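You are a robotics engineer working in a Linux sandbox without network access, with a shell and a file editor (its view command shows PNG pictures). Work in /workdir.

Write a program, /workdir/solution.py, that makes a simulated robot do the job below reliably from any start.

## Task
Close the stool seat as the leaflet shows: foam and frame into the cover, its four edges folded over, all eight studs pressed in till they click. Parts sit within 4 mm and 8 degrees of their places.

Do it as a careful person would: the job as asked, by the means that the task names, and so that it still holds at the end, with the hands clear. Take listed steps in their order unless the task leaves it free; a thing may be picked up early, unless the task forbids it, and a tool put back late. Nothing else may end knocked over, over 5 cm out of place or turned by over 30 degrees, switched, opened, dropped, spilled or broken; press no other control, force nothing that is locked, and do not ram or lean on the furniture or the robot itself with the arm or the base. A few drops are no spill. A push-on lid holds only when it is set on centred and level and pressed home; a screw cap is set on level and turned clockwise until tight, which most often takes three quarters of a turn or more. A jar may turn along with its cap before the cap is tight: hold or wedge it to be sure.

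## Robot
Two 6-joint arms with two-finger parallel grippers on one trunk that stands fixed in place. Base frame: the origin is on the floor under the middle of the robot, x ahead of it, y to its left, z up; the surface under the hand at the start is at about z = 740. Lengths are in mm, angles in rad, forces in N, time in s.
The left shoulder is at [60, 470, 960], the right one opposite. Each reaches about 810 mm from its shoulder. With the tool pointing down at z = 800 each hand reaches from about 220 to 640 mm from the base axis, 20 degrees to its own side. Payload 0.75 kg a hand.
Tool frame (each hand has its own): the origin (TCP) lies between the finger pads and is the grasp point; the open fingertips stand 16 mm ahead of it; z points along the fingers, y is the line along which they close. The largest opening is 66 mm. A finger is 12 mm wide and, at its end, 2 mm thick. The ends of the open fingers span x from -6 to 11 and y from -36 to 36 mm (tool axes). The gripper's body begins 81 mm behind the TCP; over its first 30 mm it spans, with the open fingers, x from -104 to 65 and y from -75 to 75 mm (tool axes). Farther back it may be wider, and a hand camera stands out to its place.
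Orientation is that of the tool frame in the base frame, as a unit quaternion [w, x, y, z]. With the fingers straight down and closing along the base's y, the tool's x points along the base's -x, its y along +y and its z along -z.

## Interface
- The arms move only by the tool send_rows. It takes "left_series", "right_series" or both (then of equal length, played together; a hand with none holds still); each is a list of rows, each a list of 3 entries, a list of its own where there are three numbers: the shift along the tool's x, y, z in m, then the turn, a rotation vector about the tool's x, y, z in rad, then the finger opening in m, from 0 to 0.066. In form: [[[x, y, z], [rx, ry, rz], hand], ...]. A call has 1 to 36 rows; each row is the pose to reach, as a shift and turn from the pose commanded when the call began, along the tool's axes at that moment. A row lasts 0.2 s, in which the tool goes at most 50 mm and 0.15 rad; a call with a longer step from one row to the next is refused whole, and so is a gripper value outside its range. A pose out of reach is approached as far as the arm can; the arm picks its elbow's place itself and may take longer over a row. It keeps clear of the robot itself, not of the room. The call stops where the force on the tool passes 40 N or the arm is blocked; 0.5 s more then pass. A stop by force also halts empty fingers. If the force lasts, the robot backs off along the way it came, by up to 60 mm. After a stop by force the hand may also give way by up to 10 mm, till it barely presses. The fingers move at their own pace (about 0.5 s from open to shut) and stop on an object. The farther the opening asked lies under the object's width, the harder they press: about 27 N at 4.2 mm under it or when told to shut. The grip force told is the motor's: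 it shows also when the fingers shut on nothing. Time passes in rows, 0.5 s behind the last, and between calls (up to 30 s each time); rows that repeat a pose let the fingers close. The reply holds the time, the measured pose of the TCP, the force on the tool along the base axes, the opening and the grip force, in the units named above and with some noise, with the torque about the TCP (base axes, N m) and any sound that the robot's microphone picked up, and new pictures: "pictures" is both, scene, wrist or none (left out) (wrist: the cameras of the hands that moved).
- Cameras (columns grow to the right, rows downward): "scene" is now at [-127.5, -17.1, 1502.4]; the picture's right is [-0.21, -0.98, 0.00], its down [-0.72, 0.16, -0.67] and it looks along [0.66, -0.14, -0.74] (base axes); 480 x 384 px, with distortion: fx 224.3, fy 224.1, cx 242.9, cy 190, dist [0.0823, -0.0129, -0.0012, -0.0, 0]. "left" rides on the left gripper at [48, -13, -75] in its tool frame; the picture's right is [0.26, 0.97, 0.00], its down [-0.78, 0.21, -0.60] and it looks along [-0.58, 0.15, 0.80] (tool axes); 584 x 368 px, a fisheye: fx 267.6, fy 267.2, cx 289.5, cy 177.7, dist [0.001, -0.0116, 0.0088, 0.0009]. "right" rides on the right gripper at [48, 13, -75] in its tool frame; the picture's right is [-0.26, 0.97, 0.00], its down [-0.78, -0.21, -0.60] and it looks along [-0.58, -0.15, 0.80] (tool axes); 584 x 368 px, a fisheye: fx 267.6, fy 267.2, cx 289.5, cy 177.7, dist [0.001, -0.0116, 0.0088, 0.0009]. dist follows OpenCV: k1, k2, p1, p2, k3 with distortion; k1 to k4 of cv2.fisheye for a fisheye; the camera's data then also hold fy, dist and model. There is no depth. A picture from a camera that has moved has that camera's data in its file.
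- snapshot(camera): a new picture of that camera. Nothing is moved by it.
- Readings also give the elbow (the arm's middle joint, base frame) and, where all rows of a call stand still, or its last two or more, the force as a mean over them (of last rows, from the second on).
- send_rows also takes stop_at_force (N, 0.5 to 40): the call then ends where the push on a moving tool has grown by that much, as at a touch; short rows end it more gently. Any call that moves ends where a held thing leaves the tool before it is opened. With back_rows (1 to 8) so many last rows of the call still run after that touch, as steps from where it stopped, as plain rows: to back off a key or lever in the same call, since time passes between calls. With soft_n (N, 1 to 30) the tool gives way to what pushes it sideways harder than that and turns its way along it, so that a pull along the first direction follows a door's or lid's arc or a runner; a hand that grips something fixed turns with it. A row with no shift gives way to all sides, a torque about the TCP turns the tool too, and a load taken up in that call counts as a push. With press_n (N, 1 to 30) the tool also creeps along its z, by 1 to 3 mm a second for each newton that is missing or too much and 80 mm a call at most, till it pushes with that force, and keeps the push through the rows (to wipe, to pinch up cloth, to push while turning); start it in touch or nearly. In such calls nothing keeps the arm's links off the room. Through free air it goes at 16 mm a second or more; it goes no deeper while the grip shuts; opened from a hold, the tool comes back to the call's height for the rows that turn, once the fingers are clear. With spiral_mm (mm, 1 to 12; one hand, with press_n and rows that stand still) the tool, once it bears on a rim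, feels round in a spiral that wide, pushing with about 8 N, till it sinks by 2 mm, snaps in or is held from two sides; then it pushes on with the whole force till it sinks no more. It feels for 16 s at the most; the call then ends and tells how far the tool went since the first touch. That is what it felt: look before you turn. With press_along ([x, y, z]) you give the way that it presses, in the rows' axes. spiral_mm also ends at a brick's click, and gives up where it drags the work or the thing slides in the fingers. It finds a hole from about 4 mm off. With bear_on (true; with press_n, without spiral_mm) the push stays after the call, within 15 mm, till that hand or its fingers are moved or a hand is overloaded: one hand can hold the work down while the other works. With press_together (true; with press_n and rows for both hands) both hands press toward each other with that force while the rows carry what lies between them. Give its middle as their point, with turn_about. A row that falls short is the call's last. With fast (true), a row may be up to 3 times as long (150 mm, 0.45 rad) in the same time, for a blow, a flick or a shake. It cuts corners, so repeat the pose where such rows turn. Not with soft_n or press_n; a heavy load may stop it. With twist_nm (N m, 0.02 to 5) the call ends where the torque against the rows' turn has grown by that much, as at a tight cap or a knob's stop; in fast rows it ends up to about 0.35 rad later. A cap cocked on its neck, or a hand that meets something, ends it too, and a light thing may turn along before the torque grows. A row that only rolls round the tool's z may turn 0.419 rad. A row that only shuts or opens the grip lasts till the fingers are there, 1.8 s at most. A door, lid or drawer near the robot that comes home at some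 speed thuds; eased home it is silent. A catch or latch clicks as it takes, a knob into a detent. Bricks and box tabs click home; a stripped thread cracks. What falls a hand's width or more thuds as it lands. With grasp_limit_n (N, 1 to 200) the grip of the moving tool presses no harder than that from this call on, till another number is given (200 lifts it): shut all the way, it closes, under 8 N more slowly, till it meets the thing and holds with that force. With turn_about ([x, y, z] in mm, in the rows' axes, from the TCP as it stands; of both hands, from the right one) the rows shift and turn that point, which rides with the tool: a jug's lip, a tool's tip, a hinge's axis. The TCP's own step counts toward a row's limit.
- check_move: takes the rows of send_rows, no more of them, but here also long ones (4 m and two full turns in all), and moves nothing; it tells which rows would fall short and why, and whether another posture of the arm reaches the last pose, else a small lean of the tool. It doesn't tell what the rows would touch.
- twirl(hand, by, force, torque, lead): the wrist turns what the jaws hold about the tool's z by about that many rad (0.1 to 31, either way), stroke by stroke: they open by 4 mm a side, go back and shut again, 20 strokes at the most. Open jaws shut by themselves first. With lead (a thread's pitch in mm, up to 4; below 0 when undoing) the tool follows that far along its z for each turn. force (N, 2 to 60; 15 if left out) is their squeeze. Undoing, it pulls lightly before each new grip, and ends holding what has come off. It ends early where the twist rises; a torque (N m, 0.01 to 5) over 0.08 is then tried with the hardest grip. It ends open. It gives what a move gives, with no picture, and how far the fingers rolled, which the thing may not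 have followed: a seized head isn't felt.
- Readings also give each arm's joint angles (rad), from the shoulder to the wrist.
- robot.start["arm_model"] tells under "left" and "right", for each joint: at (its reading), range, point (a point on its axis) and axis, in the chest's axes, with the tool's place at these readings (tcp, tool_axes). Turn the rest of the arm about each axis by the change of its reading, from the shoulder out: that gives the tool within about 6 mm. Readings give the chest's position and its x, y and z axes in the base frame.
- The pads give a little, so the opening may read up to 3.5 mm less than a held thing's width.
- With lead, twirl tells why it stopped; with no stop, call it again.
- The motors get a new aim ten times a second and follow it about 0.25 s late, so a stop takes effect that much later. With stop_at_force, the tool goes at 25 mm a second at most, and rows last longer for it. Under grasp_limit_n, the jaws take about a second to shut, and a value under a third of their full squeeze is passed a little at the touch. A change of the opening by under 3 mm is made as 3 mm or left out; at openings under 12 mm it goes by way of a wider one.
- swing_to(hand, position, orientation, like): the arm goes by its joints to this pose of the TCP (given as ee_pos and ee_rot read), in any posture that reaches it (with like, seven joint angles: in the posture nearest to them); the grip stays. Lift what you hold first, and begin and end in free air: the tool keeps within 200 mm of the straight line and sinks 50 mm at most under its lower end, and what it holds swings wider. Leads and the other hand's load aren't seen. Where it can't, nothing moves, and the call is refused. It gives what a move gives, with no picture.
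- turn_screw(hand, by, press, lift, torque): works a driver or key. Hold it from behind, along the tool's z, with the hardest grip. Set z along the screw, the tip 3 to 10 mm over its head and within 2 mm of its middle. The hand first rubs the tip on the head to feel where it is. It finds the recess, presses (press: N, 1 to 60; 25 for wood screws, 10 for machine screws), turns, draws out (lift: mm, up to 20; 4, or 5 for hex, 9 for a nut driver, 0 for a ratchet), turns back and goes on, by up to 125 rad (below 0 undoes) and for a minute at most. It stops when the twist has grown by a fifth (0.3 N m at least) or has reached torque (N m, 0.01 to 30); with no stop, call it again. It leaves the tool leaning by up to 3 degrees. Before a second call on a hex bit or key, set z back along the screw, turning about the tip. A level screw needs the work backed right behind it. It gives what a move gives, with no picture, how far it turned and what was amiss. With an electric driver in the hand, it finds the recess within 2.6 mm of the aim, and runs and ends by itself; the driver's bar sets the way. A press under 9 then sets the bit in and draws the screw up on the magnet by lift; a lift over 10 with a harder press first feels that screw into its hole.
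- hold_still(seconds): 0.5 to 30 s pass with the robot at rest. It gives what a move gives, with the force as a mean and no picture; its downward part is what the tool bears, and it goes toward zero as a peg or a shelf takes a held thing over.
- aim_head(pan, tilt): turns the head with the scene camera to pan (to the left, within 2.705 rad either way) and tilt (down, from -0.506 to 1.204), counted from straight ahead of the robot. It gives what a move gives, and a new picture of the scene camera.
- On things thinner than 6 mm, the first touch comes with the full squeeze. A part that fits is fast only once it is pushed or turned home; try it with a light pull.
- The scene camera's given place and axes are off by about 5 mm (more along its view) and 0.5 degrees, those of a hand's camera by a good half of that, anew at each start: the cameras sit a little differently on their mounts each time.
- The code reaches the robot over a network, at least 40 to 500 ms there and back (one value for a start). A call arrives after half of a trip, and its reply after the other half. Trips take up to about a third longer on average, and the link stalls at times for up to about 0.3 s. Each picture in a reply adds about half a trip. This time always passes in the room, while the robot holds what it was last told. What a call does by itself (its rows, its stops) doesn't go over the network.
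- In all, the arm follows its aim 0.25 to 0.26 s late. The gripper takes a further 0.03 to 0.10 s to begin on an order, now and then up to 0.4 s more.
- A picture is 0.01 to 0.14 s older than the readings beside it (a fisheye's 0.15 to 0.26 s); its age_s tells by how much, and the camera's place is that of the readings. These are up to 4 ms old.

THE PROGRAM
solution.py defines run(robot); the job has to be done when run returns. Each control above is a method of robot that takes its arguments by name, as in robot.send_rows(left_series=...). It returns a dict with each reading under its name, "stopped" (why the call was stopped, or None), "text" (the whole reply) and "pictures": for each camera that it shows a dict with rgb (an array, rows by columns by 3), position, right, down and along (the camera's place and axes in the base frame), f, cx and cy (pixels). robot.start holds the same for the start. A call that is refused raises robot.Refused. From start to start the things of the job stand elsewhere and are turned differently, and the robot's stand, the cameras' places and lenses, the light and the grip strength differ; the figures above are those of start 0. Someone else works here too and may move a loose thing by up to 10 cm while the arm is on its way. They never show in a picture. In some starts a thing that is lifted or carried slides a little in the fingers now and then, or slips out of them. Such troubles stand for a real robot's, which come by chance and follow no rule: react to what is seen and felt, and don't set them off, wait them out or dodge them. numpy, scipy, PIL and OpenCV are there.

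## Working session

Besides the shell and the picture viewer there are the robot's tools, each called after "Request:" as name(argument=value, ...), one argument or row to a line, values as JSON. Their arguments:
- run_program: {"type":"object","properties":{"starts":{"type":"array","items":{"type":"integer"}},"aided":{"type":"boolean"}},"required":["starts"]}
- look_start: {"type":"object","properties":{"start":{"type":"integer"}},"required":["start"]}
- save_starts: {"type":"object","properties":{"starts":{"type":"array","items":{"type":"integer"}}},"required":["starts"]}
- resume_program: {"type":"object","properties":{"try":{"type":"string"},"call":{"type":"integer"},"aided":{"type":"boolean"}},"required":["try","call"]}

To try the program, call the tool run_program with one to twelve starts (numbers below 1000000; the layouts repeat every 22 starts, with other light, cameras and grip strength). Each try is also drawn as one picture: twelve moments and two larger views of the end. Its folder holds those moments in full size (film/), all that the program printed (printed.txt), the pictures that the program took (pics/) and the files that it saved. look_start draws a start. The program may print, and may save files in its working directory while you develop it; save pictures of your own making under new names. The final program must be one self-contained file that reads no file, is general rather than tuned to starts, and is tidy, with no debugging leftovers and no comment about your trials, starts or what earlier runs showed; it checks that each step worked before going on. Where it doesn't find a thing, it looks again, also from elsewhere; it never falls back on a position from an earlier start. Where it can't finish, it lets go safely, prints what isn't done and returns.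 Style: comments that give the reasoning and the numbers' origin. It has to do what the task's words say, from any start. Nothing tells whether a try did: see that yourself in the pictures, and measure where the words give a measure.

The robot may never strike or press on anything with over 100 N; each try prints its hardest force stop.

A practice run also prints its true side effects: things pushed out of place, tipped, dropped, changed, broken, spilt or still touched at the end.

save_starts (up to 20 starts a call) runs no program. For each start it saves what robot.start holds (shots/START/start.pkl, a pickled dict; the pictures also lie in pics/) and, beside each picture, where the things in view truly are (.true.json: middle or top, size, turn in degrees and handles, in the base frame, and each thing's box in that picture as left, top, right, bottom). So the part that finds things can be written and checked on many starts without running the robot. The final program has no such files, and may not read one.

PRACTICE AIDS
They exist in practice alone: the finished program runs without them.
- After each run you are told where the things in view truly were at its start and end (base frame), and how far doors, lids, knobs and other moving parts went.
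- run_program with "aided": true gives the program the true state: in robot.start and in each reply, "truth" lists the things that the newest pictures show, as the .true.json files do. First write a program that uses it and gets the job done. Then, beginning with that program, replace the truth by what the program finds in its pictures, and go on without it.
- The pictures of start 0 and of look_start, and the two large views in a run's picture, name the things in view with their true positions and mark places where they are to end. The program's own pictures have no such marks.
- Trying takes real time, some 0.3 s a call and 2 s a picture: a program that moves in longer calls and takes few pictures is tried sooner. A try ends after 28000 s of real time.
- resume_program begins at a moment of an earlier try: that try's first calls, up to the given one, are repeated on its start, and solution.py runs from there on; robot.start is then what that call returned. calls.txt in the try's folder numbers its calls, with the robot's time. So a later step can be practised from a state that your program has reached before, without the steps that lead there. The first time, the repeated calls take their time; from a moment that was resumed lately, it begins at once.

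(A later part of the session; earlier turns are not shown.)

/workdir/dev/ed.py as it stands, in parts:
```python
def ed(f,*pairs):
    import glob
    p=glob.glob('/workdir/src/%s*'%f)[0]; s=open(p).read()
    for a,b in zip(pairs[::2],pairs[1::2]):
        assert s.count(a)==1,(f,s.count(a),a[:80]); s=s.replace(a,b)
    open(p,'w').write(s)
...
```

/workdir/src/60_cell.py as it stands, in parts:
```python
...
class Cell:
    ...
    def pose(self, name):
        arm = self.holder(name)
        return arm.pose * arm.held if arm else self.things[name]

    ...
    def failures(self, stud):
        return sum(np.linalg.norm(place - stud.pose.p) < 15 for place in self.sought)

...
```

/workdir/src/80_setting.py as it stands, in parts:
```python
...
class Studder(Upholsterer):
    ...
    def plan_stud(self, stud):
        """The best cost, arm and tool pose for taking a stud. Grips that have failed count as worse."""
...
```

```bash
cd /workdir; cat src/70_parts.py
```

```text
# ---------------------------------------------------------------- foam, frame and edges

# The cover's working places, midway between the arms. At the far one a finger has room
# between its front edge and the base plate; at the near one each arm reaches all of it.
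FAR, NEAR = np.array([406.0, 0, TABLE]), np.array([367.0, 0, TABLE])
# What the cover is drawn by as it fills: its wall, the foam's holes, the frame's window.
# Each has the height of the fingertips, then the reach from the middle and the
# fingers' gap towards a short side and towards a long one.
HANDLES = [(34, (138, 66), (123, 66)), (26, (57, 20), (22, 66)), (52, (81, 66), (71, 66))]
GRIP_GAPS = {"foam": 48, "frame": 66}
# The fingertips' way round a hinge (outward, up): in under the edge, over the top, down onto it.
FOLD = [(47, 1), (41, 9), (33, 20), (24, 28), (13, 32), (-3, 32), (-15, 27), (-22, 20), (-25, 15)]


def best(options, lack):
    """The rest of the option whose first entry, its cost, is lowest."""
    option = min(options, key=lambda option: option[0], default=[np.inf])
    if option[0] == np.inf:
        raise Trouble(lack)
    return option[1:]


def part_grips(name):
    """Costs and tool poses, in the part's axes, for taking it."""
    if name == "foam":      # by the bridge between its two holes, half way down
        for k, lean in itertools.product((1, 3), range(10, 41, 6)):
            R = tool_axes(0, lean * DEG)
            yield ((lean - 22) / 25) ** 2, quarter(k) * pinned(R, TIP, [0.3 * lean, 0, 21])
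    else:                   # by the middle of a rail, with the tips above the cover's wall
        for k, way, lean in itertools.product(range(4), (1, -1), (0, 15, -15)):
            middle = (SIZES["frame"][k % 2] + WINDOW[k % 2]) / 2
            R = tool_axes(way * 90 * DEG, lean * DEG)
            yield abs(lean) / 20 + (k % 2 == 0), quarter(k) * pinned(R, TIP, [middle, 0, 8])


def seat(cover, name, half_turns):
    return cover * Pose(p=SEATS[name] * UP) * quarter(2 * half_turns)


class Upholsterer(Cell):
    """Puts foam and frame into the cover and folds its edges."""

    # ------------------------------------------------------------ moving the cover

    def room_toward(self, goal):
        """The shift (cover's axes) towards a place by which the cover can slide without meeting a thing."""
        cover = self.resting("cover")
        wall = rectangle(HINGE, 15, 1, 0).moved(cover)
        # Room for the fingers is kept at its sides; its back is drawn off again later.
        margins = np.where(wall.darker[:, 0] > 0.9, 10, 45)
        held = [arm.holds for arm in self.arms.values()]
        aboard = [stud for stud in self.studs if stud.pose.p[2] > TABLE + RIM - 5]
        obstacles = self.obstacles(without=("cover", "table", "trunk", *held, *aboard, *self.arms.values()))

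        def spare(shift):
            return obstacles.gaps(np.c_[wall.points + shift, margins]).min()

        for y, x in itertools.product(np.linspace(1, 0, 11), (1, 0.5, 0)):
            shift = (goal - cover.p) * [x, y, 0]
            shift[0] = max(shift[0], PLATE + 15 - wall.points[:, 0].min())
            if all(spare(s * shift) > min(0, spare(0) - 2) for s in (0.5, 1)):
                return shift @ cover.R
        return np.zeros(3)

    def draw_cover(self, goal):
        """Slides the cover to a place, by two fingertips against one of its inner sides after another."""
        height, *sides = HANDLES[len(self.inside)]
        for _ in range(5):
            x, y, _ = self.room_toward(goal)
            if abs(x) < 15 and abs(y) < 6:
                return
            k = 1 + 2 * (y < 0) if abs(x) < 15 or y * self.things["cover"].R[0, 1] < -20 else 2 * (x < 0)
            (inner, gap), way = sides[k % 2], abs((x, y)[k % 2])
            side, options = self.things["cover"] * quarter(k), []
            for arm in (a for a in self.arms.values() if not a.holds):
                obstacles, balls = self.obstacles(arm, (self.other(arm),)), hand_balls(arm.hand, gap)[20:]
                for lean, roll in itertools.product(range(-10, 36, 5), (0, np.pi)):
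                    # A finger reaches 5 beyond its tip's middle, and widens at 20 degrees.
                    out = inner - 5 - 13 * np.tan(max(20 - lean, 0) * DEG)
                    hook = pinned(tool_axes(0, lean * DEG) @ rot_z(roll), TIP, [out, 0, height])
                    tools = [side * (hook + shift) for shift in ([-12, 0, 60], [-12, 0, 0], [way, 0, 0])]
                    options.append((self.cost(arm, tools, balls, obstacles) + abs(lean - 20) / 30, arm, hook))
            arm, hook = best(options, "no arm can slide the cover")
            self.park(self.other(arm))
            arm.grip(gap)
            self.travel(arm, side * (hook + [-12, 0, 60]))
            self.confirm(arm, "cover")
            side = self.things["cover"] * quarter(k)
            arm.reach(side * (hook + [-12, 0, 25]), 8)
            arm.go(side * (hook + [-12, 0, 0]), pace=5)
            # Fingertips 66 mm apart can also turn it square, by some 0.15 degrees a millimetre.
            turn = np.clip(90 * DEG - self.things["cover"].yaw, -way * gap / 26000, way * gap / 26000)
            side *= level(way, 0, turn, 0)
            arm.drive(side * hook, 5)
            self.things["cover"] = side * quarter(-k)
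            arm.go(side * (hook + [-10, 0, 2]), side * (hook + [-10, 0, 60]), pace=8, free=False)
            self.park(arm)
            self.locate("cover")

    # ------------------------------------------------------------ foam and frame

    def seat_cost(self, arm, name, grip, cover):
        """The cost of laying a part into a cover with this grip, and the half turn that goes with it."""
        obstacles = self.obstacles(arm, ("cover", name, self.other(arm)))
        balls = hand_balls(arm.hand, GRIP_GAPS[name])
        return min((self.cost(arm, [seat(cover, name, k) * grip + z * UP for z in (0, 100)], balls, obstacles), k)
                   for k in (0, 1))

    def plan_part(self, name, cover):
        part, options = self.things[name], []
        for arm in self.arms.values():
            obstacles, balls = self.obstacles(arm, (name, self.other(arm))), hand_balls(arm.hand, GRIP_GAPS[name])
            for cost, grip in part_grips(name):
                tools = [part * grip, (part * grip).back(70), part * grip + 100 * UP]
                cost += min(self.cost(arm, tools, balls, obstacles, 10, 3),
                            self.cost(arm, tools, balls, obstacles, 5, -4) + 10)    # the open edges give way
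                if cost < np.inf:
                    options.append((cost + self.seat_cost(arm, name, grip, cover)[0], arm, grip))
        return best(options, "no grip takes the %s into the cover" % name)

    def take_part(self, name):
        try:
            arm, grip = self.plan_part(name, self.things["cover"])
        except Trouble:
            arm, grip = self.plan_part(name, Pose(self.things["cover"].R, FAR))
        self.park(self.other(arm))
        arm.grip(GRIP_GAPS[name])
        self.travel(arm, (self.things[name] * grip).back(70))
        self.confirm(arm, name)
        arm.reach((self.things[name] * grip).back(32))
        self.confirm(arm, name, 6)
        tool = self.things[name] * grip
        arm.reach(tool.back(22), 6)
        arm.go(tool, pace=6)
        low, high = (10, 32) if name == "foam" else (45, 58)    # the bridge gives, the rail does not
        if not low < arm.grip(0) < high:
            raise Trouble("the fingers missed the %s" % name)
        arm.carry(name, self.things[name])
        self.handled.add(name)
        arm.go(tool + 3 * UP, tool + (self.way_out(name) + 3 * UP), pace=5, free=False)
        arm.go(arm.pose + 105 * UP, pace=12)
        return arm

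    def way_out(self, name):
        """The shift that frees a part from under the cover's edges, which it would lift."""
        if self.aloft(name):
            return np.zeros(3)
        part, cover = self.things[name], self.things["cover"]
        apart = (~cover)(part.p)[:2] / HINGE
        away = cover.R[:, np.abs(apart).argmax()] * np.sign(apart[np.abs(apart).argmax()]) * [1, 1, 0]
        rim = (~cover)(part(rectangle(SIZES[name], 0, 1, 0).points))[:, :2]
        for distance in range(0, 80, 5):        # the open edges stand out by 40 mm
            if (np.abs(rim + (distance * away @ cover.R)[:2]) - HINGE).max(1).min() > 48:
                break
        return distance * away

    def watch(self, watcher, name):
        """Brings the free hand to where it sees most of the cover and of the part over it, steeply."""
        middle, eye = self.things["cover"](60 * UP), self.map.seat(watcher.hand).p
        points = [self.pose(n)(self.outline(n).points[::3] + UP) for n in ("cover", name)]
        hiding = self.obstacles(watcher, ("cover", name))
        options = [(-np.prod([self.in_view(watcher, tool, p, hiding).mean() for p in points])
                    * unit(tool(eye) - middle)[2] ** 2, tool)
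                   for tool in self.views(watcher, middle, (280, 420), 900, (-10, 30), 50)]
        watcher.grip(66)
        self.travel(watcher, *best(options, "no place to watch from"))

    def see_load(self, arm, watcher, span):
        """Sees the cover and the held part in one picture, so that the arms' errors drop out."""
        pic = watcher.look()
        if not self.sight(pic, "cover", span):
            raise Trouble("the cover is not where it was")
        if arm.holds == "frame":
            fit = self.fit(pic, "frame", self.pose("frame"), (span, span), range(-6, 7, 3), 1.5)
            if not fit:
                raise Trouble("the frame does not show in the hand")
        else:
            # White on white, only the foam's holes and its near side show. That will
            # do, since it can slide and tip between the fingers but not move across them.
            foam, outline = arm.pose * arm.gripped, self.outline("foam")
            near = (((~foam)(pic.camera.p) - outline.points) * outline.darker).sum(1) > 0
            shown = ~self.obstacles(watcher, ("foam",)).hide(pic.camera.p, foam(outline.points + UP))
            fit = Fit(pic, grey_for(pic, "foam"), outline.only(shown & (near | (outline.part == INSIDE))), foam,
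                      (10, 6, 4, 2, 2), [1.5, 3, 3], [3, 0.4, 0.4], warp=squashed, play=[0.03])
        arm.held = ~arm.pose * fit.pose
        return fit

    def put_in(self, name):
        if name not in self.handled:
            self.locate(name, "cover")
            if not self.inside:
                self.draw_cover(FAR)
        elif not self.holder(name):
            self.sight(self.seek(name), "cover", 30)
            if self.seated(name):       # it has fallen right into its place
                return self.leave_in(name)
        arm = self.holder(name) or self.take_part(name)
        watcher = self.other(arm)
        if self.seat_cost(arm, name, ~arm.held, self.things["cover"])[0] == np.inf:
            self.draw_cover(FAR)
        cost, half_turns = self.seat_cost(arm, name, ~arm.held, self.things["cover"])
        if cost == np.inf:
            raise Trouble("the cover is out of the %s arm's reach" % arm.hand)

        def over(height):
            """The tool's pose with the part's underside that high in the cover's axes."""
            return seat(self.things["cover"], name, half_turns) * ~arm.held + (height - SEATS[name]) * UP

        self.park(watcher)
        self.travel(arm, over(104))
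        self.watch(watcher, name)
        self.see_load(arm, watcher, 30)
        for height in (78, RIM + 8, RIM + 8, RIM + 8):      # over the open edges, then just over the wall
            arm.reach(over(height), 6, point=arm.held.p, within=1, degrees=0.6)
            self.see_load(arm, watcher, 8)
            if height == RIM + 8 and (over(height) * arm.held).apart(self.pose(name), 120) < 2:
                break
        arm.go(over(SEATS[name] - 2), pace=4, free=False)
        self.see_load(arm, watcher, 8)
        if not self.seated(name):
            raise Trouble("the %s has not gone right into the cover" % name)
        self.park(watcher)
        arm.grip(48 if name == "foam" else 60)
        self.leave_in(name)
        arm.go(arm.pose.back(60), pace=8, free=False)
        self.park(arm)

    def seated(self, name):
        """A frame that rests on the wall is at least 5 mm high on that side; the foam would be 45."""
        pose = ~self.things["cover"] * self.pose(name)
        return (np.abs(pose.p[:2]).max() < 5 and pose.tilt < 3 * DEG and abs(wrap(pose.yaw, np.pi)) < 4 * DEG
                and pose.p[2] < SEATS[name] + (3 if name == "frame" else 8))

    def leave_in(self, name):
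        del self.things[name]
        self.inside.append(name)

    # ------------------------------------------------------------ the edges

    def eyelet(self, k):
        return self.things["cover"] * Pose(p=HOLES[k] + (SEAT_TOP + 0.2) * UP)

    def fit_eyelet(self, pic, k):
        """The fit of the brass ring round hole k, which shows only where the edge is down.

        In the shade its outer rim is the clear one, in the glare its inner one."""
        ring, blue = self.eyelet(k), grey_for(pic, "eyelet")
        # Levelled off, so that the black hole within a shining ring makes no edge.
        blue = np.maximum(blue, 0.45 * np.percentile(sample(blue, pic.project(ring(1.5 * EYELET.points))), 70))
        reaches = np.maximum(np.array([4, 2.5, 0, 0]) * pic.scale(ring.p), 2)
        for grey, rim in (blue, EYELET), (pic.rgb[..., 0], EYELET_HOLE):
            for x, y in np.vstack([[0, 0], 6 * RING[::2]]):
                fit = Fit(pic, grey, rim, ring + [x, y, 0], reaches, [3, 3, 0.7], 0.01)
                # The frame's own hole, 1.3 mm smaller, would pass for a ring with much glare.
                if fit.count >= 16 and fit.share > 0.75 and fit.x[6] < 0.8 * pic.scale(ring.p):
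                    return fit

    def inspect(self, arm, k):
        """Looks at the cover from above, and tells whether edge k is down."""
        points = self.things["cover"](self.outline("cover").points[::3] + UP)
        rings = np.vstack([self.eyelet(j)(2 * EYELET.points[::10] + UP) for j in EDGE_HOLES[k]])
        hiding = self.obstacles(arm, ("cover", "studs"))
        options = [(awkward(arm.joints(tool)) / 20 - sum(self.in_view(arm, tool, p, hiding).mean() for p in (points, rings)), tool)
                   for tool in self.views(arm, self.things["cover"](60 * UP), (250, 320), 400, (-20, 10))]
        arm.grip(66)
        self.travel(arm, *best(options, "no place to look at the cover from"))
        pic = arm.look()
        if not self.sight(pic, "cover", 30):
            self.folded ^= {k}
            if not self.sight(pic, "cover", 30):
                self.folded ^= {k}
                raise Trouble("the cover is not where it was")
        down = any(self.fit_eyelet(pic, j) for j in EDGE_HOLES[k])
        self.folded = self.folded - {k} | ({k} if down else set())
        fit = Fit(pic, grey_for(pic, "cover"), self.outline("cover", Pose(p=SEATS["frame"] * UP)), self.things["cover"],
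                  (4, 3, 2, 2), 4, 0.7, warp=frame_shifted, play=[2, 2, DEG])
        self.frame_seat = level(*fit.x[7:], SEATS["frame"])
        return down

    def plan_fold(self, k):
        hinge = self.things["cover"] * quarter(k) * Pose(p=(HINGE[k % 2], 0, RIM))
        options = []
        for arm in self.arms.values():
            around = [self.obstacles(arm, (self.other(arm), *skip)) for skip in ((), ("cover",))]
            balls = hand_balls(arm.hand, 0)
            # The leans keep the finger's tapering side about upright against the edge.
            # They come down 18 mm outside it, or 11 where there is no more room.
            for (lean, roll), aside, along, wide in itertools.product(
                    ((20, 0), (12, 180), (5, 180), (0, 180)), range(-40, 41, 10), (0, 40, -40, 70, -70), (57, 50)):
                R = rot(aside * DEG * OUT) @ tool_axes(np.pi, lean * DEG) @ rot_z(roll * DEG)
                hooks = [pinned(R, TIP, [out, along, up]) for out, up in [(wide, 55), (wide, 35), (wide, 0)] + FOLD]
                tools = [hinge * hooks[i] for i in (0, 2, -1)]
                cost = self.cost(arm, tools, balls, around[1], 6, 3)
                if cost < np.inf and self.cost(arm, tools, balls[20:], around[0], 5) < np.inf:
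                    cost += abs(aside) / 30 + abs(along) / 100 + (20 - lean) / 50 + (57 - wide) / 4
                    options.append((cost, arm, hooks))
        return best(options, "an edge is out of reach")

    def fold(self, k):
        """Lifts edge k over with the shut fingers and lays it onto the frame."""
        self.draw_cover(FAR if k == 1 else NEAR)
        arm, hooks = self.plan_fold(k)
        self.park(self.other(arm))
        if self.inspect(arm, k):
            return
        hinge = self.things["cover"] * quarter(k) * Pose(p=(HINGE[k % 2], 0, RIM))
        # Where an edge has not stayed down, the fingers follow it farther in and down.
        tools = [hinge * hook for hook in hooks[:-1] + [hooks[-1] + self.foldings[k] * np.array([-3, 0, -2])]]
        self.foldings[k] += 1
        arm.grip(0)
        self.travel(arm, tools[0])
        arm.reach(tools[1], 8)
        arm.go(tools[2], pace=6)
        arm.go(*tools[3:-2], pace=5, free=False)
        arm.go(*tools[-2:], pace=2, free=False)
        self.folded.add(k)
        arm.go(tools[-1] + 45 * UP, pace=10, free=False)
        if not self.inspect(arm, k):
            raise Trouble("the edge has not stayed down")
```

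```bash
cd /workdir; cat src/80_setting.py
```

```text
# ---------------------------------------------------------------- the studs

STUD_GAP = 36                   # 8 mm to spare on either side of a head
LEANS = range(-35, 56, 5)       # beyond these, the gripper's body or its camera meets the table
# Held at these leans a stud goes in with the camera seeing both its pin and the eyelet.
SETTING_LEANS = 15 * DEG, 58 * DEG
RAISED = 5.0                    # how much higher a stud stands while the frame is held up beside it
# Where the pin is tried (along the view, aside): its cone finds the hole from 1.8 mm off, and
# the picture tells distance worst. Glare makes the dark stud look smaller, so 1 mm too far off.
MISSES = ((1, 0), (-0.8, 0), (2.8, 0), (1, 1.8), (1, -1.8))


def setting_lean(held):
    """The lean at which the tool has the stud it holds upright."""
    return np.arctan2(-held.R[0, 2], -held.R[2, 2])


def settable(held):
    return abs(held.R[1, 2]) < 0.2 and SETTING_LEANS[0] - 0.01 < setting_lean(held) < SETTING_LEANS[1]


def stand_off(tool):
    """From where a hand looks at a stud before it goes for it."""
    return tool.back(40) + 25 * UP


def stud_grips(stud):
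    """Costs and tool poses for taking a stud, cheapest first.

    It is taken by the sides of its head. One that lies awkwardly can also be taken
    askew, or end to end (28 mm), but only to be laid down again."""
    axis, grips = stud.R[:, 2], []
    lying = abs(axis[2]) < 0.9
    skews = [0, 15, -15, 30, -30] + [90, 78, -78] * bool(abs(axis[2]) < 0.2) if lying else range(0, 180, 10)
    for skew, way, lean, up in itertools.product(skews, (0, np.pi), LEANS, (1.2, 3.5)):
        middle = stud.p - 7 * axis * (lying and abs(skew) > 45)
        tool = pinned(tool_axes(bearing(axis) * lying + way + skew * DEG, lean * DEG), PINCH, middle + up * UP)
        held = ~tool * stud
        if settable(held):
            cost = ((setting_lean(held) / DEG - 30) / 20) ** 2
        else:       # it has to be laid down and taken anew, so its head should come off the table
            cost = 8 + abs(lean - 25) / 60 + (min(abs(skew), 35) / 5 if lying
                                              else max(abs(setting_lean(held)) / DEG - 130, 0) / 4)
        grips.append((cost + up / 4, tool))
    return sorted(grips, key=lambda grip: grip[0])


class Studder(Upholsterer):
    """Sets the studs into their holes and presses them home."""

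    # ------------------------------------------------------------ taking a stud

    def view_cost(self, arm, tool, stud, obstacles):
        """How badly the hand's camera would show a stud: partly hidden, or merging with another."""
        eye = tool(self.map.seat(arm.hand).p)
        points = stud.pose.p + 12 * np.c_[RING, np.zeros(12)]
        merging = any(off_ray(other.pose.p, eye, stud.pose.p) < 21 for other in self.studs if other is not stud)
        return 8 * obstacles.hide(eye, points).mean() + 3 * merging

    def plan_stud(self, stud):
        """The best cost, arm and tool pose for taking a stud. Grips that have failed count as worse."""
        choice = np.inf, None, None
        for arm in self.arms.values():
            if np.linalg.norm(stud.pose.p - shoulder(arm.hand)) > 830:
                continue
            around, balls = self.obstacles(arm, (stud, self.other(arm))), hand_balls(arm.hand, STUD_GAP)
            for cost, tool in stud_grips(stud.pose):
                if cost >= choice[0]:
                    break
                cost += self.cost(arm, [tool, tool.back(25), stand_off(tool)], balls, around, 8, 0)
                if cost < choice[0]:
                    cost += self.view_cost(arm, stand_off(tool), stud, around)
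                    cost += 2 * sum(max(1 - tool.apart(old, 40) / 45, 0) for old in self.tried)
                if cost < choice[0]:
                    choice = cost, arm, tool
        return choice

    def make_room(self, stud):
        """Draws the seat off a stud that lies too close to it for any grip."""
        cover = self.things["cover"]
        for y in (0, 60, -60, 130, -130, 200, -200):
            self.things["cover"] = goal = level(PLATE + HINGE[1] + 30, y, 90 * DEG)
            arm = self.plan_stud(stud)[1]
            self.things["cover"] = cover
            if arm and np.linalg.norm(self.room_toward(goal.p)) > 15:
                return self.draw_cover(goal.p)

    def choose_stud(self):
        """The plain ones come first, which clears the way to the others; those that have failed last."""
        self.studs = [stud for stud in self.studs if stud.sure or self.failures(stud) < 2]
        if not self.studs:
            self.sweep(1, 14)
        if not self.studs:
            raise Trouble("no loose stud is to be seen")
        return min(self.studs, key=lambda s: (self.failures(s), not s.sure, self.plan_stud(s)[0] // 3, s.pose.p[0]))

    def see_stud(self, arm, stud, within):
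        """Takes a stud's pose from a new picture. It may have been moved, or have been a shadow."""
        seen = [s for s in self.note_studs(arm.look(), 240) if s.sure]
        again = min(seen, key=lambda s: np.linalg.norm(s.pose.p - stud.pose.p), default=None)
        if again is None or np.linalg.norm(again.pose.p - stud.pose.p) > within:
            self.studs = [s for s in self.studs if s is not stud]
            raise Trouble("a stud is not where it was")
        return again

    def study(self, stud):
        """Looks at a stud from near, from one side after another, until its pin has shown."""
        arm, sides = self.arms["left" if stud.pose.p[1] > 0 else "right"], []
        for _ in range(3):
            hiding, seat, options = self.obstacles(arm, (stud,)), self.map.seat(arm.hand), []
            for tool in self.views(arm, stud.pose.p, (150, 200), 500, (10, 50), 20):
                side = unit(tool(seat.p) - stud.pose.p)
                options.append((abs(side[2] - 0.7) + max([side @ s for s in sides], default=0)
                                + self.view_cost(arm, tool, stud, hiding) / 2, tool, side))
            tool, side = best(options, "no place to look at a stud from")
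            sides.append(side)
            arm.grip(66)
            self.travel(arm, tool)
            stud = self.see_stud(arm, stud, 20)
            if stud.pin >= 8 or stud.pose.tilt > 170 * DEG and len(sides) > 1:
                break
        return stud

    def take_stud(self):
        stud = self.choose_stud()
        self.sought.append(stud.pose.p)
        if self.failures(stud) > 1 or stud.pin < 8 and not (stud.sure and stud.pose.tilt < 30 * DEG):
            stud = self.study(stud)
        for _ in range(2):
            if self.plan_stud(stud)[0] == np.inf:
                self.make_room(stud)
            arm, tool = best([self.plan_stud(stud)], "no grip takes a stud")
            self.tried.append(tool)
            self.make_way(arm, tool)
            arm.grip(STUD_GAP)
            self.travel(arm, stand_off(tool))
            before, stud = stud.pose, self.see_stud(arm, stud, 20)
            if stud.pose.R[:, 2] @ before.R[:, 2] > np.cos(12 * DEG):
                break
        # Seen from the hand that is to take it, its neighbours are known to a millimetre too.
        shift = stud.pose.p - before.p
        balls, around = hand_balls(arm.hand, STUD_GAP), self.obstacles(arm, (stud,))
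        if self.cost(arm, [tool + shift], balls, around, 5, -1.5) == np.inf:
            raise Trouble("a stud is harder to get at than it seemed")
        arm.reach((tool + shift).back(25), 8, within=3)
        stud = self.see_stud(arm, stud, 6)
        tool += stud.pose.p - before.p
        arm.go(tool.back(8), pace=4)
        arm.settle(tool, 1, PINCH)
        if not 16 < arm.grip(0) < (21.5 if settable(~tool * stud.pose) else 30):
            raise Trouble("the fingers missed a stud's head")
        self.studs.remove(stud)
        self.tried.pop()
        self.sought.pop()
        arm.carry("stud", stud.pose)
        arm.go(tool + 25 * UP, tool.back(30) + 60 * UP, pace=10)
        return arm

    def see_held(self, arm):
        """Finds the stud in the fingers, which let it turn and slide but not move across them.

        Gives the picture, with the stud masked."""
        pic = arm.look(2)
        tool = arm.pose
        middle = Pose(arm.held.R, arm.held.p * [1, 0, 1])
        # The stud's own axes are laid so that its y is the line along which the fingers close.
        lean = setting_lean(arm.held)
        guesses = [Pose(rot_y(np.pi + lean + turn * DEG), middle.p) for turn in (0, 15, -15, 30, -30)]
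        fits = []
        for guess in guesses:
            fits.append(fit_stud(pic, tool * guess, [2, 1.5, 2], [2, 8, 0.01], 3))
            if fits[-1].share > 0.85 and fits[-1].count > 20:
                break
        fit = max(fits, key=lambda fit: fit.score)
        if fit.score > 12:
            arm.held = ~tool * fit.pose
        elif settable(arm.held):
            raise Trouble("the stud does not show in the fingers")
        arm.mask(pic, 4)
        for shape in STUD_HEAD, STUD_PIN:
            uv = np.round(pic.project((tool * arm.held)(shape))).astype(np.int32)
            cv2.fillConvexPoly(pic.free, cv2.convexHull(uv), 0)
            cv2.polylines(pic.free, [cv2.convexHull(uv)], True, 0, 5)
        return pic

    def lay_down(self, arm):
        """Lays a stud on free table, with its head towards the arm, from where it can be taken well."""
        options = []
        around = [self.obstacles(arm, (self.other(arm), *skip)) for skip in ((), ("table",))]
        balls, lean_held = hand_balls(arm.hand, STUD_GAP), setting_lean(arm.held) / DEG
        # The lean that leaves it most nearly on its side.
        lean = min(LEANS, key=lambda lean: abs(abs(wrap(lean_held - lean, 360)) - 85) + abs(lean) / 10)
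        for place in grid(range(320, 521, 40), -SIDE[arm.hand] * np.arange(220, 390, 40), [TABLE + 12.5]):
            room = around[1].gaps(np.r_[place, 0][None])[0]
            for azimuth in np.arange(12) * 30 * DEG if room > 40 else ():
                tool = pinned(tool_axes(azimuth, lean * DEG), arm.held.p, place)
                axis = (tool * arm.held).R[:, 2]
                again = pinned(tool_axes(bearing(axis), LEANS[0] * DEG), PINCH, place - UP)
                options.append((self.cost(arm, [tool, tool + 70 * UP, again, stand_off(again)], balls, around[0], 8, 0)
                                + 40 / room, tool))
        tool, = best(options, "no place to lay a stud down")
        self.travel(arm, tool + 50 * UP)
        arm.reach(tool + 12 * UP, 8)
        arm.go(tool, pace=3, free=False)
        stud = Stud(arm.pose * arm.held, False)
        self.studs.append(stud)
        arm.grip(STUD_GAP)
        arm.go(tool.back(25) + 10 * UP, tool.back(50) + 40 * UP, pace=8)
        return stud

    # ------------------------------------------------------------ setting it

    def plan_setting(self, arm):
        """A free hole, first of those that the other arm reaches worst, and the tool's azimuth there.

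        A hole that has given trouble is left for later, and then tried from another side."""
        obstacles, balls, options = self.obstacles(arm, (self.other(arm),)), hand_balls(arm.hand, STUD_GAP), []
        for k, turn in itertools.product(set(range(8)) - self.filled, range(-90, 91, 10)):
            place = self.eyelet(k).p - self.depth(arm) * UP
            azimuth = bearing(place - shoulder(arm.hand)) + turn * DEG
            tool = pinned(self.upright(arm, azimuth), arm.held(PIN_TIP), place)
            options.append((self.cost(arm, [tool, tool + 60 * UP], balls, obstacles, 8, -1)
                            + abs(turn) / 100 + place[1] * SIDE[arm.hand] / 30 - place[0] / 100
                            + self.settings[k] * self.random.uniform(2, 4), k, azimuth))
        return best(options, "no free hole is within the %s arm's reach" % arm.hand)

    def depth(self, arm):
        """How far the pin can go in before the fingertips or the head come down on the cover."""
        fingers = moved_balls(hand_balls(arm.hand, STUD_GAP)[:20], ~arm.held)
        return min((fingers[:, 2] - fingers[:, 3]).min() - PIN_TIP[2] - 0.5, 13.5)

    def upright(self, arm, azimuth):
        """The tool's axes with which the stud it holds is upright."""
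        R = tool_axes(azimuth, setting_lean(arm.held))
        return rot(np.cross(R @ arm.held.R[:, 2], UP)) @ R

    def see_eyelet(self, pic, k):
        """Where the pin has to go: the frame's hole, as far as the eyelet over it allows."""
        fit = self.fit_eyelet(pic, k)
        if not fit:
            self.note_studs(pic, 200)       # one may be in it, or lie on it
            raise Trouble("an eyelet does not show")
        offset = self.things["cover"].R @ ((self.frame_seat(HOLES[k]) - HOLES[k]) * [1, 1, 0])
        return fit.pose.p + offset * min(1, 2 / (np.linalg.norm(offset) + 1e-9))

    def lower(self, arm, hole):
        """Creeps the pin's tip down a line through a hole. Tells whether it went in.

        A pin that meets the frame, 4 mm under the eyelet, pushes that into the foam, at about
        1.2 N a millimetre. That shows by steps that come out short, and by the force's rise;
        friction alone accounts for up to 4 mm and 3 N."""
        tip, short, forces = arm.held(PIN_TIP), 0.0, []
        self.dbg = []
        for height in np.r_[6, 4, 2.5, 1, -0.5, -2, np.linspace(-3.5, -self.depth(arm), 6)]:
            now = arm.pose(tip)
            place = np.r_[now[:2] + 0.8 * (hole - now)[:2], np.clip(hole[2] + height, now[2] - 3, now[2] - 0.5)]
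            arm.creep(tip, place)
            short += (arm.pose(tip) - place)[2] * (height < -4)
            forces.append(arm.force[2])
            self.dbg.append(np.r_[arm.pose(tip) - hole, short, arm.force[2]])
            if short + 0.7 * (forces[-1] - np.median(forces[:7])) > 7:
                return False
        return np.linalg.norm((arm.pose(tip) - hole)[:2]) < 3

    def set_stud(self):
        if len(self.filled) == len(HOLES):      # the one that was missed has shown up in its hole
            return
        arm = self.holder("stud") or self.take_stud()
        if abs(arm.held.R[1, 2]) < 0.2:
            self.see_held(arm)
        if not settable(arm.held):
            return self.study(self.lay_down(arm))
        try:
            k, azimuth = self.plan_setting(arm)
        except Trouble:
            self.draw_cover(NEAR)
            k, azimuth = self.plan_setting(arm)
        self.settings[k] += 1

        def over(height):
            """The tool's pose with the pin's tip that high over the eyelet."""
            return pinned(self.upright(arm, azimuth), arm.held(PIN_TIP), eyelet + height * UP)

        eyelet = self.eyelet(k).p
        self.make_way(arm, over(35))
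        self.travel(arm, over(35))
        eyelet = self.see_eyelet(self.see_held(arm), k)
        for miss in MISSES:
            arm.go(over(14), pace=6)
            arm.reach(over(8), 4, within=2.5, point=arm.held(PIN_TIP))
            eyelet = self.see_eyelet(self.see_held(arm), k)
            if self.lower(arm, eyelet + rot_z(azimuth) @ [*miss, 0]):
                break
            arm.go(arm.pose + 18 * UP, pace=4, free=False)
        else:
            raise Trouble("a stud does not go into its hole")
        arm.grip(STUD_GAP)
        self.filled.add(k)
        arm.go(arm.pose.back(12) + 4 * UP, arm.pose.back(25) + 20 * UP, pace=6, free=False)
        self.see_seated(arm, k)

    def see_seated(self, arm, k, raised=0.0):
        """Checks that hole k has its stud, and gives the middle of that one's top."""
        pic = arm.look()
        fit = self.fit_seated(pic, k, raised)
        if not fit:
            self.filled.discard(k)
            self.note_studs(pic)
            raise Trouble("a stud is not in its hole")
        return fit.pose(7 * UP)

    # ------------------------------------------------------------ pressing

    def plan_press(self, k):
        """The arm that presses stud k with its axes, and how the other one holds the frame meanwhile.

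        The foam gives under a press before the stud does. Held beside the stud, the
        frame stays up; once the long rails are fast, the cover holds it."""
        cover, top = self.things["cover"], self.socket(k)(7 * UP)
        presser = self.arms["left" if top[1] > cover.p[1] else "right"]
        holder, sx, sy = self.other(presser), *np.sign(HOLES[k][:2])
        obstacles, balls = self.obstacles(presser, ("studs", holder)), hand_balls(presser.hand, 0)
        if k < 4:
            ways = [tool_axes(cover.yaw + (sx > 0) * np.pi + turn * DEG, lean * DEG)
                    for lean in (35, 42, 49) for turn in (0, 15, -15, 30, -30)]
        else:
            ways = [tool_axes(bearing(top - shoulder(presser.hand)), lean * DEG) for lean in range(0, 41, 10)]
        R, = best([(self.cost(presser, [pinned(R, TIP, top + z * UP) for z in (-3, 35)], balls, obstacles, 5, 0)
                    + 0.2 * i, R) for i, R in enumerate(ways)], "a stud is out of reach")
        if k >= 4:
            return presser, R, None
        obstacles, balls = self.obstacles(holder, ("cover", "studs", presser)), hand_balls(holder.hand, 66)
        hooks = [pinned(tool_axes((sx < 0) * np.pi, lean * DEG) @ rot_z(np.pi), TIP, [55 * sx, 99 * sy, 55])
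                 for lean in (30, 36, 42)]
        hook, = best([(self.cost(holder, [cover * hook + z * UP for z in (-5, 45)], balls, obstacles, 5) + 0.5 * i, hook)
                      for i, hook in enumerate(hooks)], "the frame's rail is out of reach")
        return presser, R, hook

    def clamp(self, arm, hook):
        """Shuts the fingers on a rail of the frame, from the window and from outside.

        The edge cannot bend below level, so the frame is raised a little against it."""
        arm.grip(66)
        self.travel(arm, self.things["cover"] * hook + 45 * UP)
        self.confirm(arm, "cover")
        tool = self.things["cover"] * hook
        arm.reach(tool + 22 * UP, 6, within=2)
        arm.go(tool, pace=4)
        if not 46 < arm.grip(0) < 58:
            raise Trouble("the fingers missed the frame's rail")
        arm.settle(arm.pose + 3.5 * UP)

    def snaps(self):
        return sum(arm.snaps for arm in self.arms.values())

    def press_stud(self, k):
        """Presses stud k until it is heard to snap, or harder than that takes."""
        presser, R, hook = self.plan_press(k)
        holder = self.other(presser)
        if hook:
            self.park(presser)
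            self.clamp(holder, hook)
        else:
            self.make_way(presser, self.socket(k))
        presser.grip(0)
        self.travel(presser, pinned(R, TIP, self.socket(k)(42 * UP)))
        tool, before = pinned(R, TIP, self.see_seated(presser, k, RAISED if hook else 0)), self.snaps()
        presser.go(tool + 20 * UP, tool + 9 * UP, pace=6)
        presser.settle(tool + 5 * UP)
        presser.go(tool + -3 * UP, pace=4, free=False)
        for _ in range(8):      # they snap at 14 to 19 N
            if self.snaps() > before or presser.force[2] > 24:
                break
            presser.push(-4 * UP)
        if self.snaps() > before:
            self.clicked.add(k)
        presser.go(tool + 22 * UP, tool.back(30) + 40 * UP, pace=8, free=False)
        if hook:
            self.park(presser)
            holder.grip(66)
            holder.go(holder.pose + 45 * UP, pace=8, free=False)
```

```bash
cd /workdir; cat dev/ed.py dev/stub.py dev/runner.py; cat dev/tr.sh dev/pl.py | head -80
```

```text
def ed(f,*pairs):
    import glob
    p=glob.glob('/workdir/src/%s*'%f)[0]; s=open(p).read()
    for a,b in zip(pairs[::2],pairs[1::2]):
        assert s.count(a)==1,(f,s.count(a),a[:80]); s=s.replace(a,b)
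    open(p,'w').write(s)
def edf(f,name,new):
    "replaces a whole def"
    import glob,re
    p=glob.glob('/workdir/src/%s*'%f)[0]; L=open(p).read().split('\n')
    i=[k for k,l in enumerate(L) if re.match(r'\s*def %s\('%name,l)]; assert len(i)==1,(name,i); i=i[0]
    ind=len(L[i])-len(L[i].lstrip()); j=i+1
    while j<len(L) and (not L[j].strip() or len(L[j])-len(L[j].lstrip())>ind): j+=1
    while not L[j-1].strip(): j-=1
    if not new.strip(): 
        while j<len(L) and not L[j].strip() and j<len(L)-2: j+=1
        L[i:j]=[]
    else: L[i:j]=new.strip('\n').split('\n')
    open(p,'w').write('\n'.join(L))
import sys; sys.path.insert(0,'/workdir/dev')
from runner import run
# dev wrapper: logs all calls, keeps checkpoints; experiments live in /workdir/dev/exp.py
import sys,os,time,traceback,types,functools; sys.path.insert(0,'/workdir/dev')
import lib
from lib import *
TR=[]   # trace lines
class Rec:
    def __init__(s,robot): s.r=robot; s.start=robot.start; s.Refused=robot.Refused; s.log=open('log.pkl','wb'); s.pics=0; s.n=0; s.stack=[]; s.truth={}; s.studs=[]; s.cell=None; s.note(robot.start)
    def note(s,r):
        T=[t for t in (r.get('truth') or []) if isinstance(t,dict) and 'name' in t]
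        for t in T: s.truth[t['name']]=t
        if T: s.studs=[t for t in T if t['name']=='seat stud']
    def __getattr__(s,name):
        f=getattr(s.r,name)
        def call(**k):
            r=f(**k); s.n+=1; s.note(r)
            pickle.dump(dict(n=s.n,call=name,args=k,reply=r,tag='/'.join(s.stack),aims={h:a.aim.copy() for h,a in s.cell.arms.items()} if s.cell else None),s.log); s.pics+=len(r.get('pictures') or {})
            if r.get('heard') or r.get('stopped'): trace(s,'!! heard',r.get('heard'),'stopped',r.get('stopped'),'/'.join(s.stack))
            return r
        return call
def trace(r,*a):
    TR.append('%4d '%r.n+'  '*len(r.stack)+' '.join(('%.2f'%x if isinstance(x,(float,np.floating)) else str(x)) for x in a))
def checkpoint(cell,name):
    r=cell.robot; cell.robot=None
    for a in cell.arms.values(): a.robot=None
    pickle.dump((cell,r.n),open(f'ck_{name}.pkl','wb')); cell.robot=r
    for a in cell.arms.values(): a.robot=r
    trace(r,'checkpoint',name)
def restore(path,robot):
    cell,n=pickle.load(open(path,'rb')); cell.robot=robot
    if robot is not None: robot.n=n; robot.cell=cell
    for a in cell.arms.values(): a.robot=robot
    if not hasattr(cell,"handled"): cell.handled=set()
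    for k in "sought","tried":
        if not hasattr(cell,k): setattr(cell,k,[])
    return cell
def P(p): return '(%.1f %.1f %.1f y%.1f t%.1f)'%(*p.p,p.yaw/DEG,p.tilt/DEG)
LONG={'cover':'sewn seat cover','foam':'cored foam cushion','frame':'webbed stool frame'}
def T(r,name):
    t=r.truth.get(LONG.get(name,name)); return '' if not t else 'T(%g %g %g y%g t%g)'%(*t['centre'],t['yaw'],t['tilt'])
def TS(r,p,d=40): return ' '.join('T(%g %g %g t%g)'%(*t['centre'],t['tilt']) for t in r.studs if np.linalg.norm(np.array(t['centre'][:2])-p[:2])<d)
def F(f): return 'None' if not f else 'n%d/%d s%.2f %s'%(f.count,len(f.seen),f.share,P(f.pose))
def short(x):
    if isinstance(x,Arm): return x.hand
    if isinstance(x,Pose): return P(x)
    if isinstance(x,Stud): return 'stud'+P(x.pose)+' sure=%s pin=%d'%(x.sure,x.pin)
    if isinstance(x,(str,int,float,np.integer)): return str(x)
    if isinstance(x,np.ndarray) and x.size<4: return str(x)
    if isinstance(x,Picture): return 'pic:'+x.name
    if isinstance(x,(tuple,list)) and len(x)<4: return '['+', '.join(short(y) for y in x)+']'
    return '.'
def hook(cls,name,after=None,enter=True,ck=None):
    f=getattr(cls,name)
    @functools.wraps(f)
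    def g(self,*a,**k):
        r=self.robot
        if not isinstance(r,Rec): return f(self,*a,**k)
        if ck: checkpoint(self,'%04d'%r.n)
        if enter: trace(r,name,*map(short,a))
        r.stack.append(name)
        try: out=f(self,*a,**k)
        except Trouble as e:
            r.stack.pop(); trace(r,'TROUBLE in',name,e) if not getattr(e,'told',0) else 0; e.told=1; raise
        except BaseException: r.stack.pop(); raise
        r.stack.pop()
        if after and after(self,r,out,*a): trace(r,name,'->',after(self,r,out,*a))
        return out
    setattr(cls,name,g)
def hooks():
    for n in 'put_in fold set_stud press_stud survey'.split(): hook(Job,n,ck=True)
    for n in 'draw_cover make_room clamp take_part watch sweep calibrate seek study take_stud lay_down recover'.split(): hook(Job,n)
    hook(Job,'locate',lambda c,r,o,*a:' '.join(n+P(c.things[n])+T(r,n) for n in a),False)
    hook(Job,'sight',lambda c,r,o,pic,n,*a:n+' '+F(o)+T(r,n)+'',False)
    hook(Job,'fit',lambda c,r,o,pic,n,*a:n+' held '+pic.name+' '+F(o)+str(o.x[6:] if o else '') if c.holder(n) else None,False)
    hook(Job,'see_load',lambda c,r,o,arm,*a:F(o)+T(r,arm.holds)+' rel'+P(~c.things['cover']*c.pose(arm.holds))+' F%s'%arm.force,False)
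    hook(Job,'see_room',lambda c,r,o,*a:'wall %.0f '%c.wall+' '.join(n+P(p) for n,p in c.things.items() if 'block' in n or 'leaf' in n),False)
    hook(Job,'note_studs',lambda c,r,o,*a:'%d known; '%len(c.studs)+' '.join('%s(%.0f %.0f %.0f t%.0f p%d)'%('' if s.sure else '?',*s.pose.p,s.pose.tilt/DEG,s.pin) for s in o),False)
    hook(Job,'see_stud',lambda c,r,o,*a:short(o)+TS(r,o.pose.p,18),False)
    hook(Job,'see_held',lambda c,r,o,arm:'held%s lean %.1f world%s tip%s'%(arm.held.p,setting_lean(arm.held)/DEG,P(arm.pose*arm.held),(arm.pose*arm.held)(PIN_TIP))+TS(r,arm.pose.p,25),False)
    hook(Job,'see_eyelet',lambda c,r,o,*a:str(o),False)
    hook(Job,'see_seated',lambda c,r,o,*a:str(o)+TS(r,o,18),False)
    hook(Job,'inspect',lambda c,r,o,*a:str(c.folded)+' seat'+P(c.frame_seat)+T(r,'frame')+T(r,'foam')+str([(n[:5],t['now']) for n,t in r.truth.items() if 'edge' in n]),False)
    hook(Job,'lower',lambda c,r,o,arm,h:str(o)+' '+' '.join('%.1f@%.1f/%.1f'%(np.hypot(*d[:2]),d[2],d[3]) for d in c.dbg)+' Fz'+str(np.array(c.dbg)[:,4].round().astype(int)),False)
    hook(Job,'plan_setting',lambda c,r,o,*a:short(o),False)
    hook(Arm,'grip',lambda a,r,o,g:'%s %s %.1f at %s F%s'%(a.hand,g,o,a.pose(TIP),a.force),False)
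    hook(Arm,'push',lambda a,r,o,g:'%s at %s F%s'%(a.hand,a.pose(TIP),a.force),False)
def run(robot):
    r=Rec(robot); ns=dict(globals()); t=time.time(); hooks()
    try:
        exec(compile(open('/workdir/dev/exp.py').read(),'exp.py','exec'),ns); ns['experiment'](r)
    except Trouble as e: print("GAVE UP",e)
    except Exception: traceback.print_exc(limit=-4,file=sys.stdout)
    r.log.close(); open('trace.txt','w').write('\n'.join(TR)+'\n')
    print('calls',r.n,'pics',r.pics,'real %.0f s'%(time.time()-t),'cpu %.0f'%time.process_time())
#!/bin/bash
# short view of a trace: tr.sh RUN FROM TO [width]
cat $(ls -d /workdir/runs/$1* | head -1)/trace.txt | awk -v a=${2:-0} -v b=${3:-9999} '$1>=a && $1<=b' | grep -v "checkpoint\|sight -> block\|fit ->\|grip -> .* 66 \|grip -> .* 36 \|known; $" | cut -c1-${4:-170}
import sys; sys.path.insert(0,'/workdir/dev')
from runner import *
def rd(run): return sorted(glob.glob(f'/workdir/runs/{run}*'),key=len)[0]
def log(run):
    f=open(rd(run)+'/log.pkl','rb'); L=[]
    while f.peek(1): L.append(pickle.load(f))
    return L[0] if isinstance(L[0],list) else L
def ck(run,n):
    fs=[f for f in sorted(glob.glob(rd(run)+'/ck_[0-9]*.pkl')) if int(f[-8:-4])<=n]
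    return restore(fs[-1],None)
def pics(L,c):
    if isinstance(L,str): L=log(L)
    out={}
    for e in L:
        for h,d in (e['reply'].get('pictures') or {}).items():
            p=Picture(h,d)
            if h!='scene':
                if h+'_finger_gap' not in e['reply']: continue
                p.q=read_joints(e['reply'],h); p.gap=e['reply'][h+'_finger_gap']
            p.n=e['n']; p.truth=e['reply'].get('truth'); p.tag=e.get('tag'); p.reply=e['reply']
            if c is not None:
                c.map.correct(p)
                if h!='scene': c.arms[h].mask(p,4)
            out[p.n]=p
    return out
def at(c,L,n):
    "sets the arms' readings to those of call n"
    for a in c.arms.values():
        R=[e['reply'] for e in L if e['n']<=n and a.hand+'_ee_pos' in e['reply']]
        if R: a.take(R[-1])
def sheet(run,ns,out='/workdir/view/a.png',cols=3,k=1):
    ps=pics(run,None); ims=[]
    for n in ns:
        im=zoom(ps[n].rgb,k); cv2.putText(im,str(n),(3,14),0,.5,(255,255,0)); ims.append(im)
    save(out,tile(ims,cols))
def draw(pic,fit,k=2):
    im=zoom(pic.rgb,k); uv=pic.pixels(fit.points)
    dots(im,uv[fit.good],k,(0,255,0)); dots(im,uv[fit.seen&~fit.good],k,(255,0,0)); return im
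if __name__=='__main__':
    sheet(sys.argv[1],[int(n) for n in sys.argv[4:]],cols=int(sys.argv[2]),k=float(sys.argv[3]))
```

```bash
cd /workdir; cat > /tmp/e.py <<'EOF'
import sys; sys.path.insert(0,'/workdir/dev')
from ed import *
ed('70','if abs(x) < 15 and abs(y) < 6:','if abs(x) < 10 and abs(y) < 6:',
 'k = 1 + 2 * (y < 0) if abs(x) < 15 or','k = 1 + 2 * (y < 0) if abs(x) < 10 or')
ed('80','''        if self.failures(stud) > 1 or stud.pin < 8 and not (stud.sure and stud.pose.tilt < 30 * DEG):
''','''        known = stud.pin >= 8 or stud.sure and stud.pose.tilt < 30 * DEG
        if not known or self.failures(stud) > 1 or self.plan_stud(stud)[0] == np.inf:
''')
EOF
python3 /tmp/e.py; sed -n 56,96p src/70_parts.py; cat dev/lib.py | head -30
```

```text
            return obstacles.gaps(np.c_[wall.points + shift, margins]).min()

        for y, x in itertools.product(np.linspace(1, 0, 11), (1, 0.5, 0)):
            shift = (goal - cover.p) * [x, y, 0]
            shift[0] = max(shift[0], PLATE + 15 - wall.points[:, 0].min())
            if all(spare(s * shift) > min(0, spare(0) - 2) for s in (0.5, 1)):
                return shift @ cover.R
        return np.zeros(3)

    def draw_cover(self, goal):
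        """Slides the cover to a place, by two fingertips against one of its inner sides after another."""
        height, *sides = HANDLES[len(self.inside)]
        for _ in range(5):
            x, y, _ = self.room_toward(goal)
            if abs(x) < 10 and abs(y) < 6:
                return
            k = 1 + 2 * (y < 0) if abs(x) < 10 or y * self.things["cover"].R[0, 1] < -20 else 2 * (x < 0)
            (inner, gap), way = sides[k % 2], abs((x, y)[k % 2])
            side, options = self.things["cover"] * quarter(k), []
            for arm in (a for a in self.arms.values() if not a.holds):
                obstacles, balls = self.obstacles(arm, (self.other(arm),)), hand_balls(arm.hand, gap)[20:]
                for lean, roll in itertools.product(range(-10, 36, 5), (0, np.pi)):
                    # A finger reaches 5 beyond its tip's middle, and widens at 20 degrees.
                    out = inner - 5 - 13 * np.tan(max(20 - lean, 0) * DEG)
                    hook = pinned(tool_axes(0, lean * DEG) @ rot_z(roll), TIP, [out, 0, height])
                    tools = [side * (hook + shift) for shift in ([-12, 0, 60], [-12, 0, 0], [way, 0, 0])]
                    options.append((self.cost(arm, tools, balls, obstacles) + abs(lean - 20) / 30, arm, hook))
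            arm, hook = best(options, "no arm can slide the cover")
            self.park(self.other(arm))
            arm.grip(gap)
            self.travel(arm, side * (hook + [-12, 0, 60]))
            self.confirm(arm, "cover")
            side = self.things["cover"] * quarter(k)
            arm.reach(side * (hook + [-12, 0, 25]), 8)
            arm.go(side * (hook + [-12, 0, 0]), pace=5)
            # Fingertips 66 mm apart can also turn it square, by some 0.15 degrees a millimetre.
            turn = np.clip(90 * DEG - self.things["cover"].yaw, -way * gap / 26000, way * gap / 26000)
            side *= level(way, 0, turn, 0)
            arm.drive(side * hook, 5)
            self.things["cover"] = side * quarter(-k)
            arm.go(side * (hook + [-10, 0, 2]), side * (hook + [-10, 0, 60]), pace=8, free=False)
# dev helper: loads the program's parts into one namespace
import glob,pickle,json,sys
for _f in sorted(glob.glob('/workdir/src/*.py')): exec(compile(open(_f).read(),_f,'exec'))
np.set_printoptions(precision=2,suppress=True,linewidth=170)
def save(n,im): cv2.imwrite(n,np.ascontiguousarray(np.clip(im,0,255).astype(np.uint8)[...,::-1]))
def zoom(im,k): return cv2.resize(np.clip(im,0,255).astype(np.uint8),None,fx=k,fy=k,interpolation=cv2.INTER_CUBIC)
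def tile(ims,cols):
    h=max(i.shape[0] for i in ims);w=max(i.shape[1] for i in ims)
    W=np.zeros((h*((len(ims)+cols-1)//cols),w*min(cols,len(ims)),3),np.uint8)
    for k,i in enumerate(ims): W[h*(k//cols):h*(k//cols)+i.shape[0],w*(k%cols):w*(k%cols)+i.shape[1]]=np.clip(i,0,255)
    return W
def dots(im,uv,k,col,r=1):
    for u in np.reshape(uv,(-1,2)):
        if np.abs(u).max()<5000: cv2.circle(im,tuple(int(round(v)) for v in ((u+.5)*k-.5)*16),r*16,col,-1,cv2.LINE_AA,4)
def scatter(x,y,col=None,size=(520,400),title=''):
    x,y=np.asarray(x,float),np.asarray(y,float); im=np.full((size[1],size[0],3),255,np.uint8)
    lo=np.array([x.min(),y.min()]); hi=np.array([x.max(),y.max()])+1e-9
    P=lambda a,b:(int(45+(a-lo[0])/(hi[0]-lo[0])*(size[0]-60)),int(size[1]-25-(b-lo[1])/(hi[1]-lo[1])*(size[1]-45)))
    for t in np.linspace(0,1,5):
        a,b=lo+t*(hi-lo); cv2.line(im,P(a,lo[1]),P(a,hi[1]),(220,)*3); cv2.line(im,P(lo[0],b),P(hi[0],b),(220,)*3)
        cv2.putText(im,'%.3g'%a,(P(a,0)[0]-15,size[1]-8),0,.4,(0,0,0)); cv2.putText(im,'%.3g'%b,(0,P(0,b)[1]),0,.4,(0,0,0))
    col=np.zeros(len(x)) if col is None else np.asarray(col,float); col=(col-col.min())/(np.ptp(col)+1e-9)
    for a,b,k in zip(x,y,col): cv2.circle(im,P(a,b),2,(int(255*k),0,int(255*(1-k))),-1)
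    cv2.putText(im,title,(60,14),0,.5,(0,0,0)); return im
```

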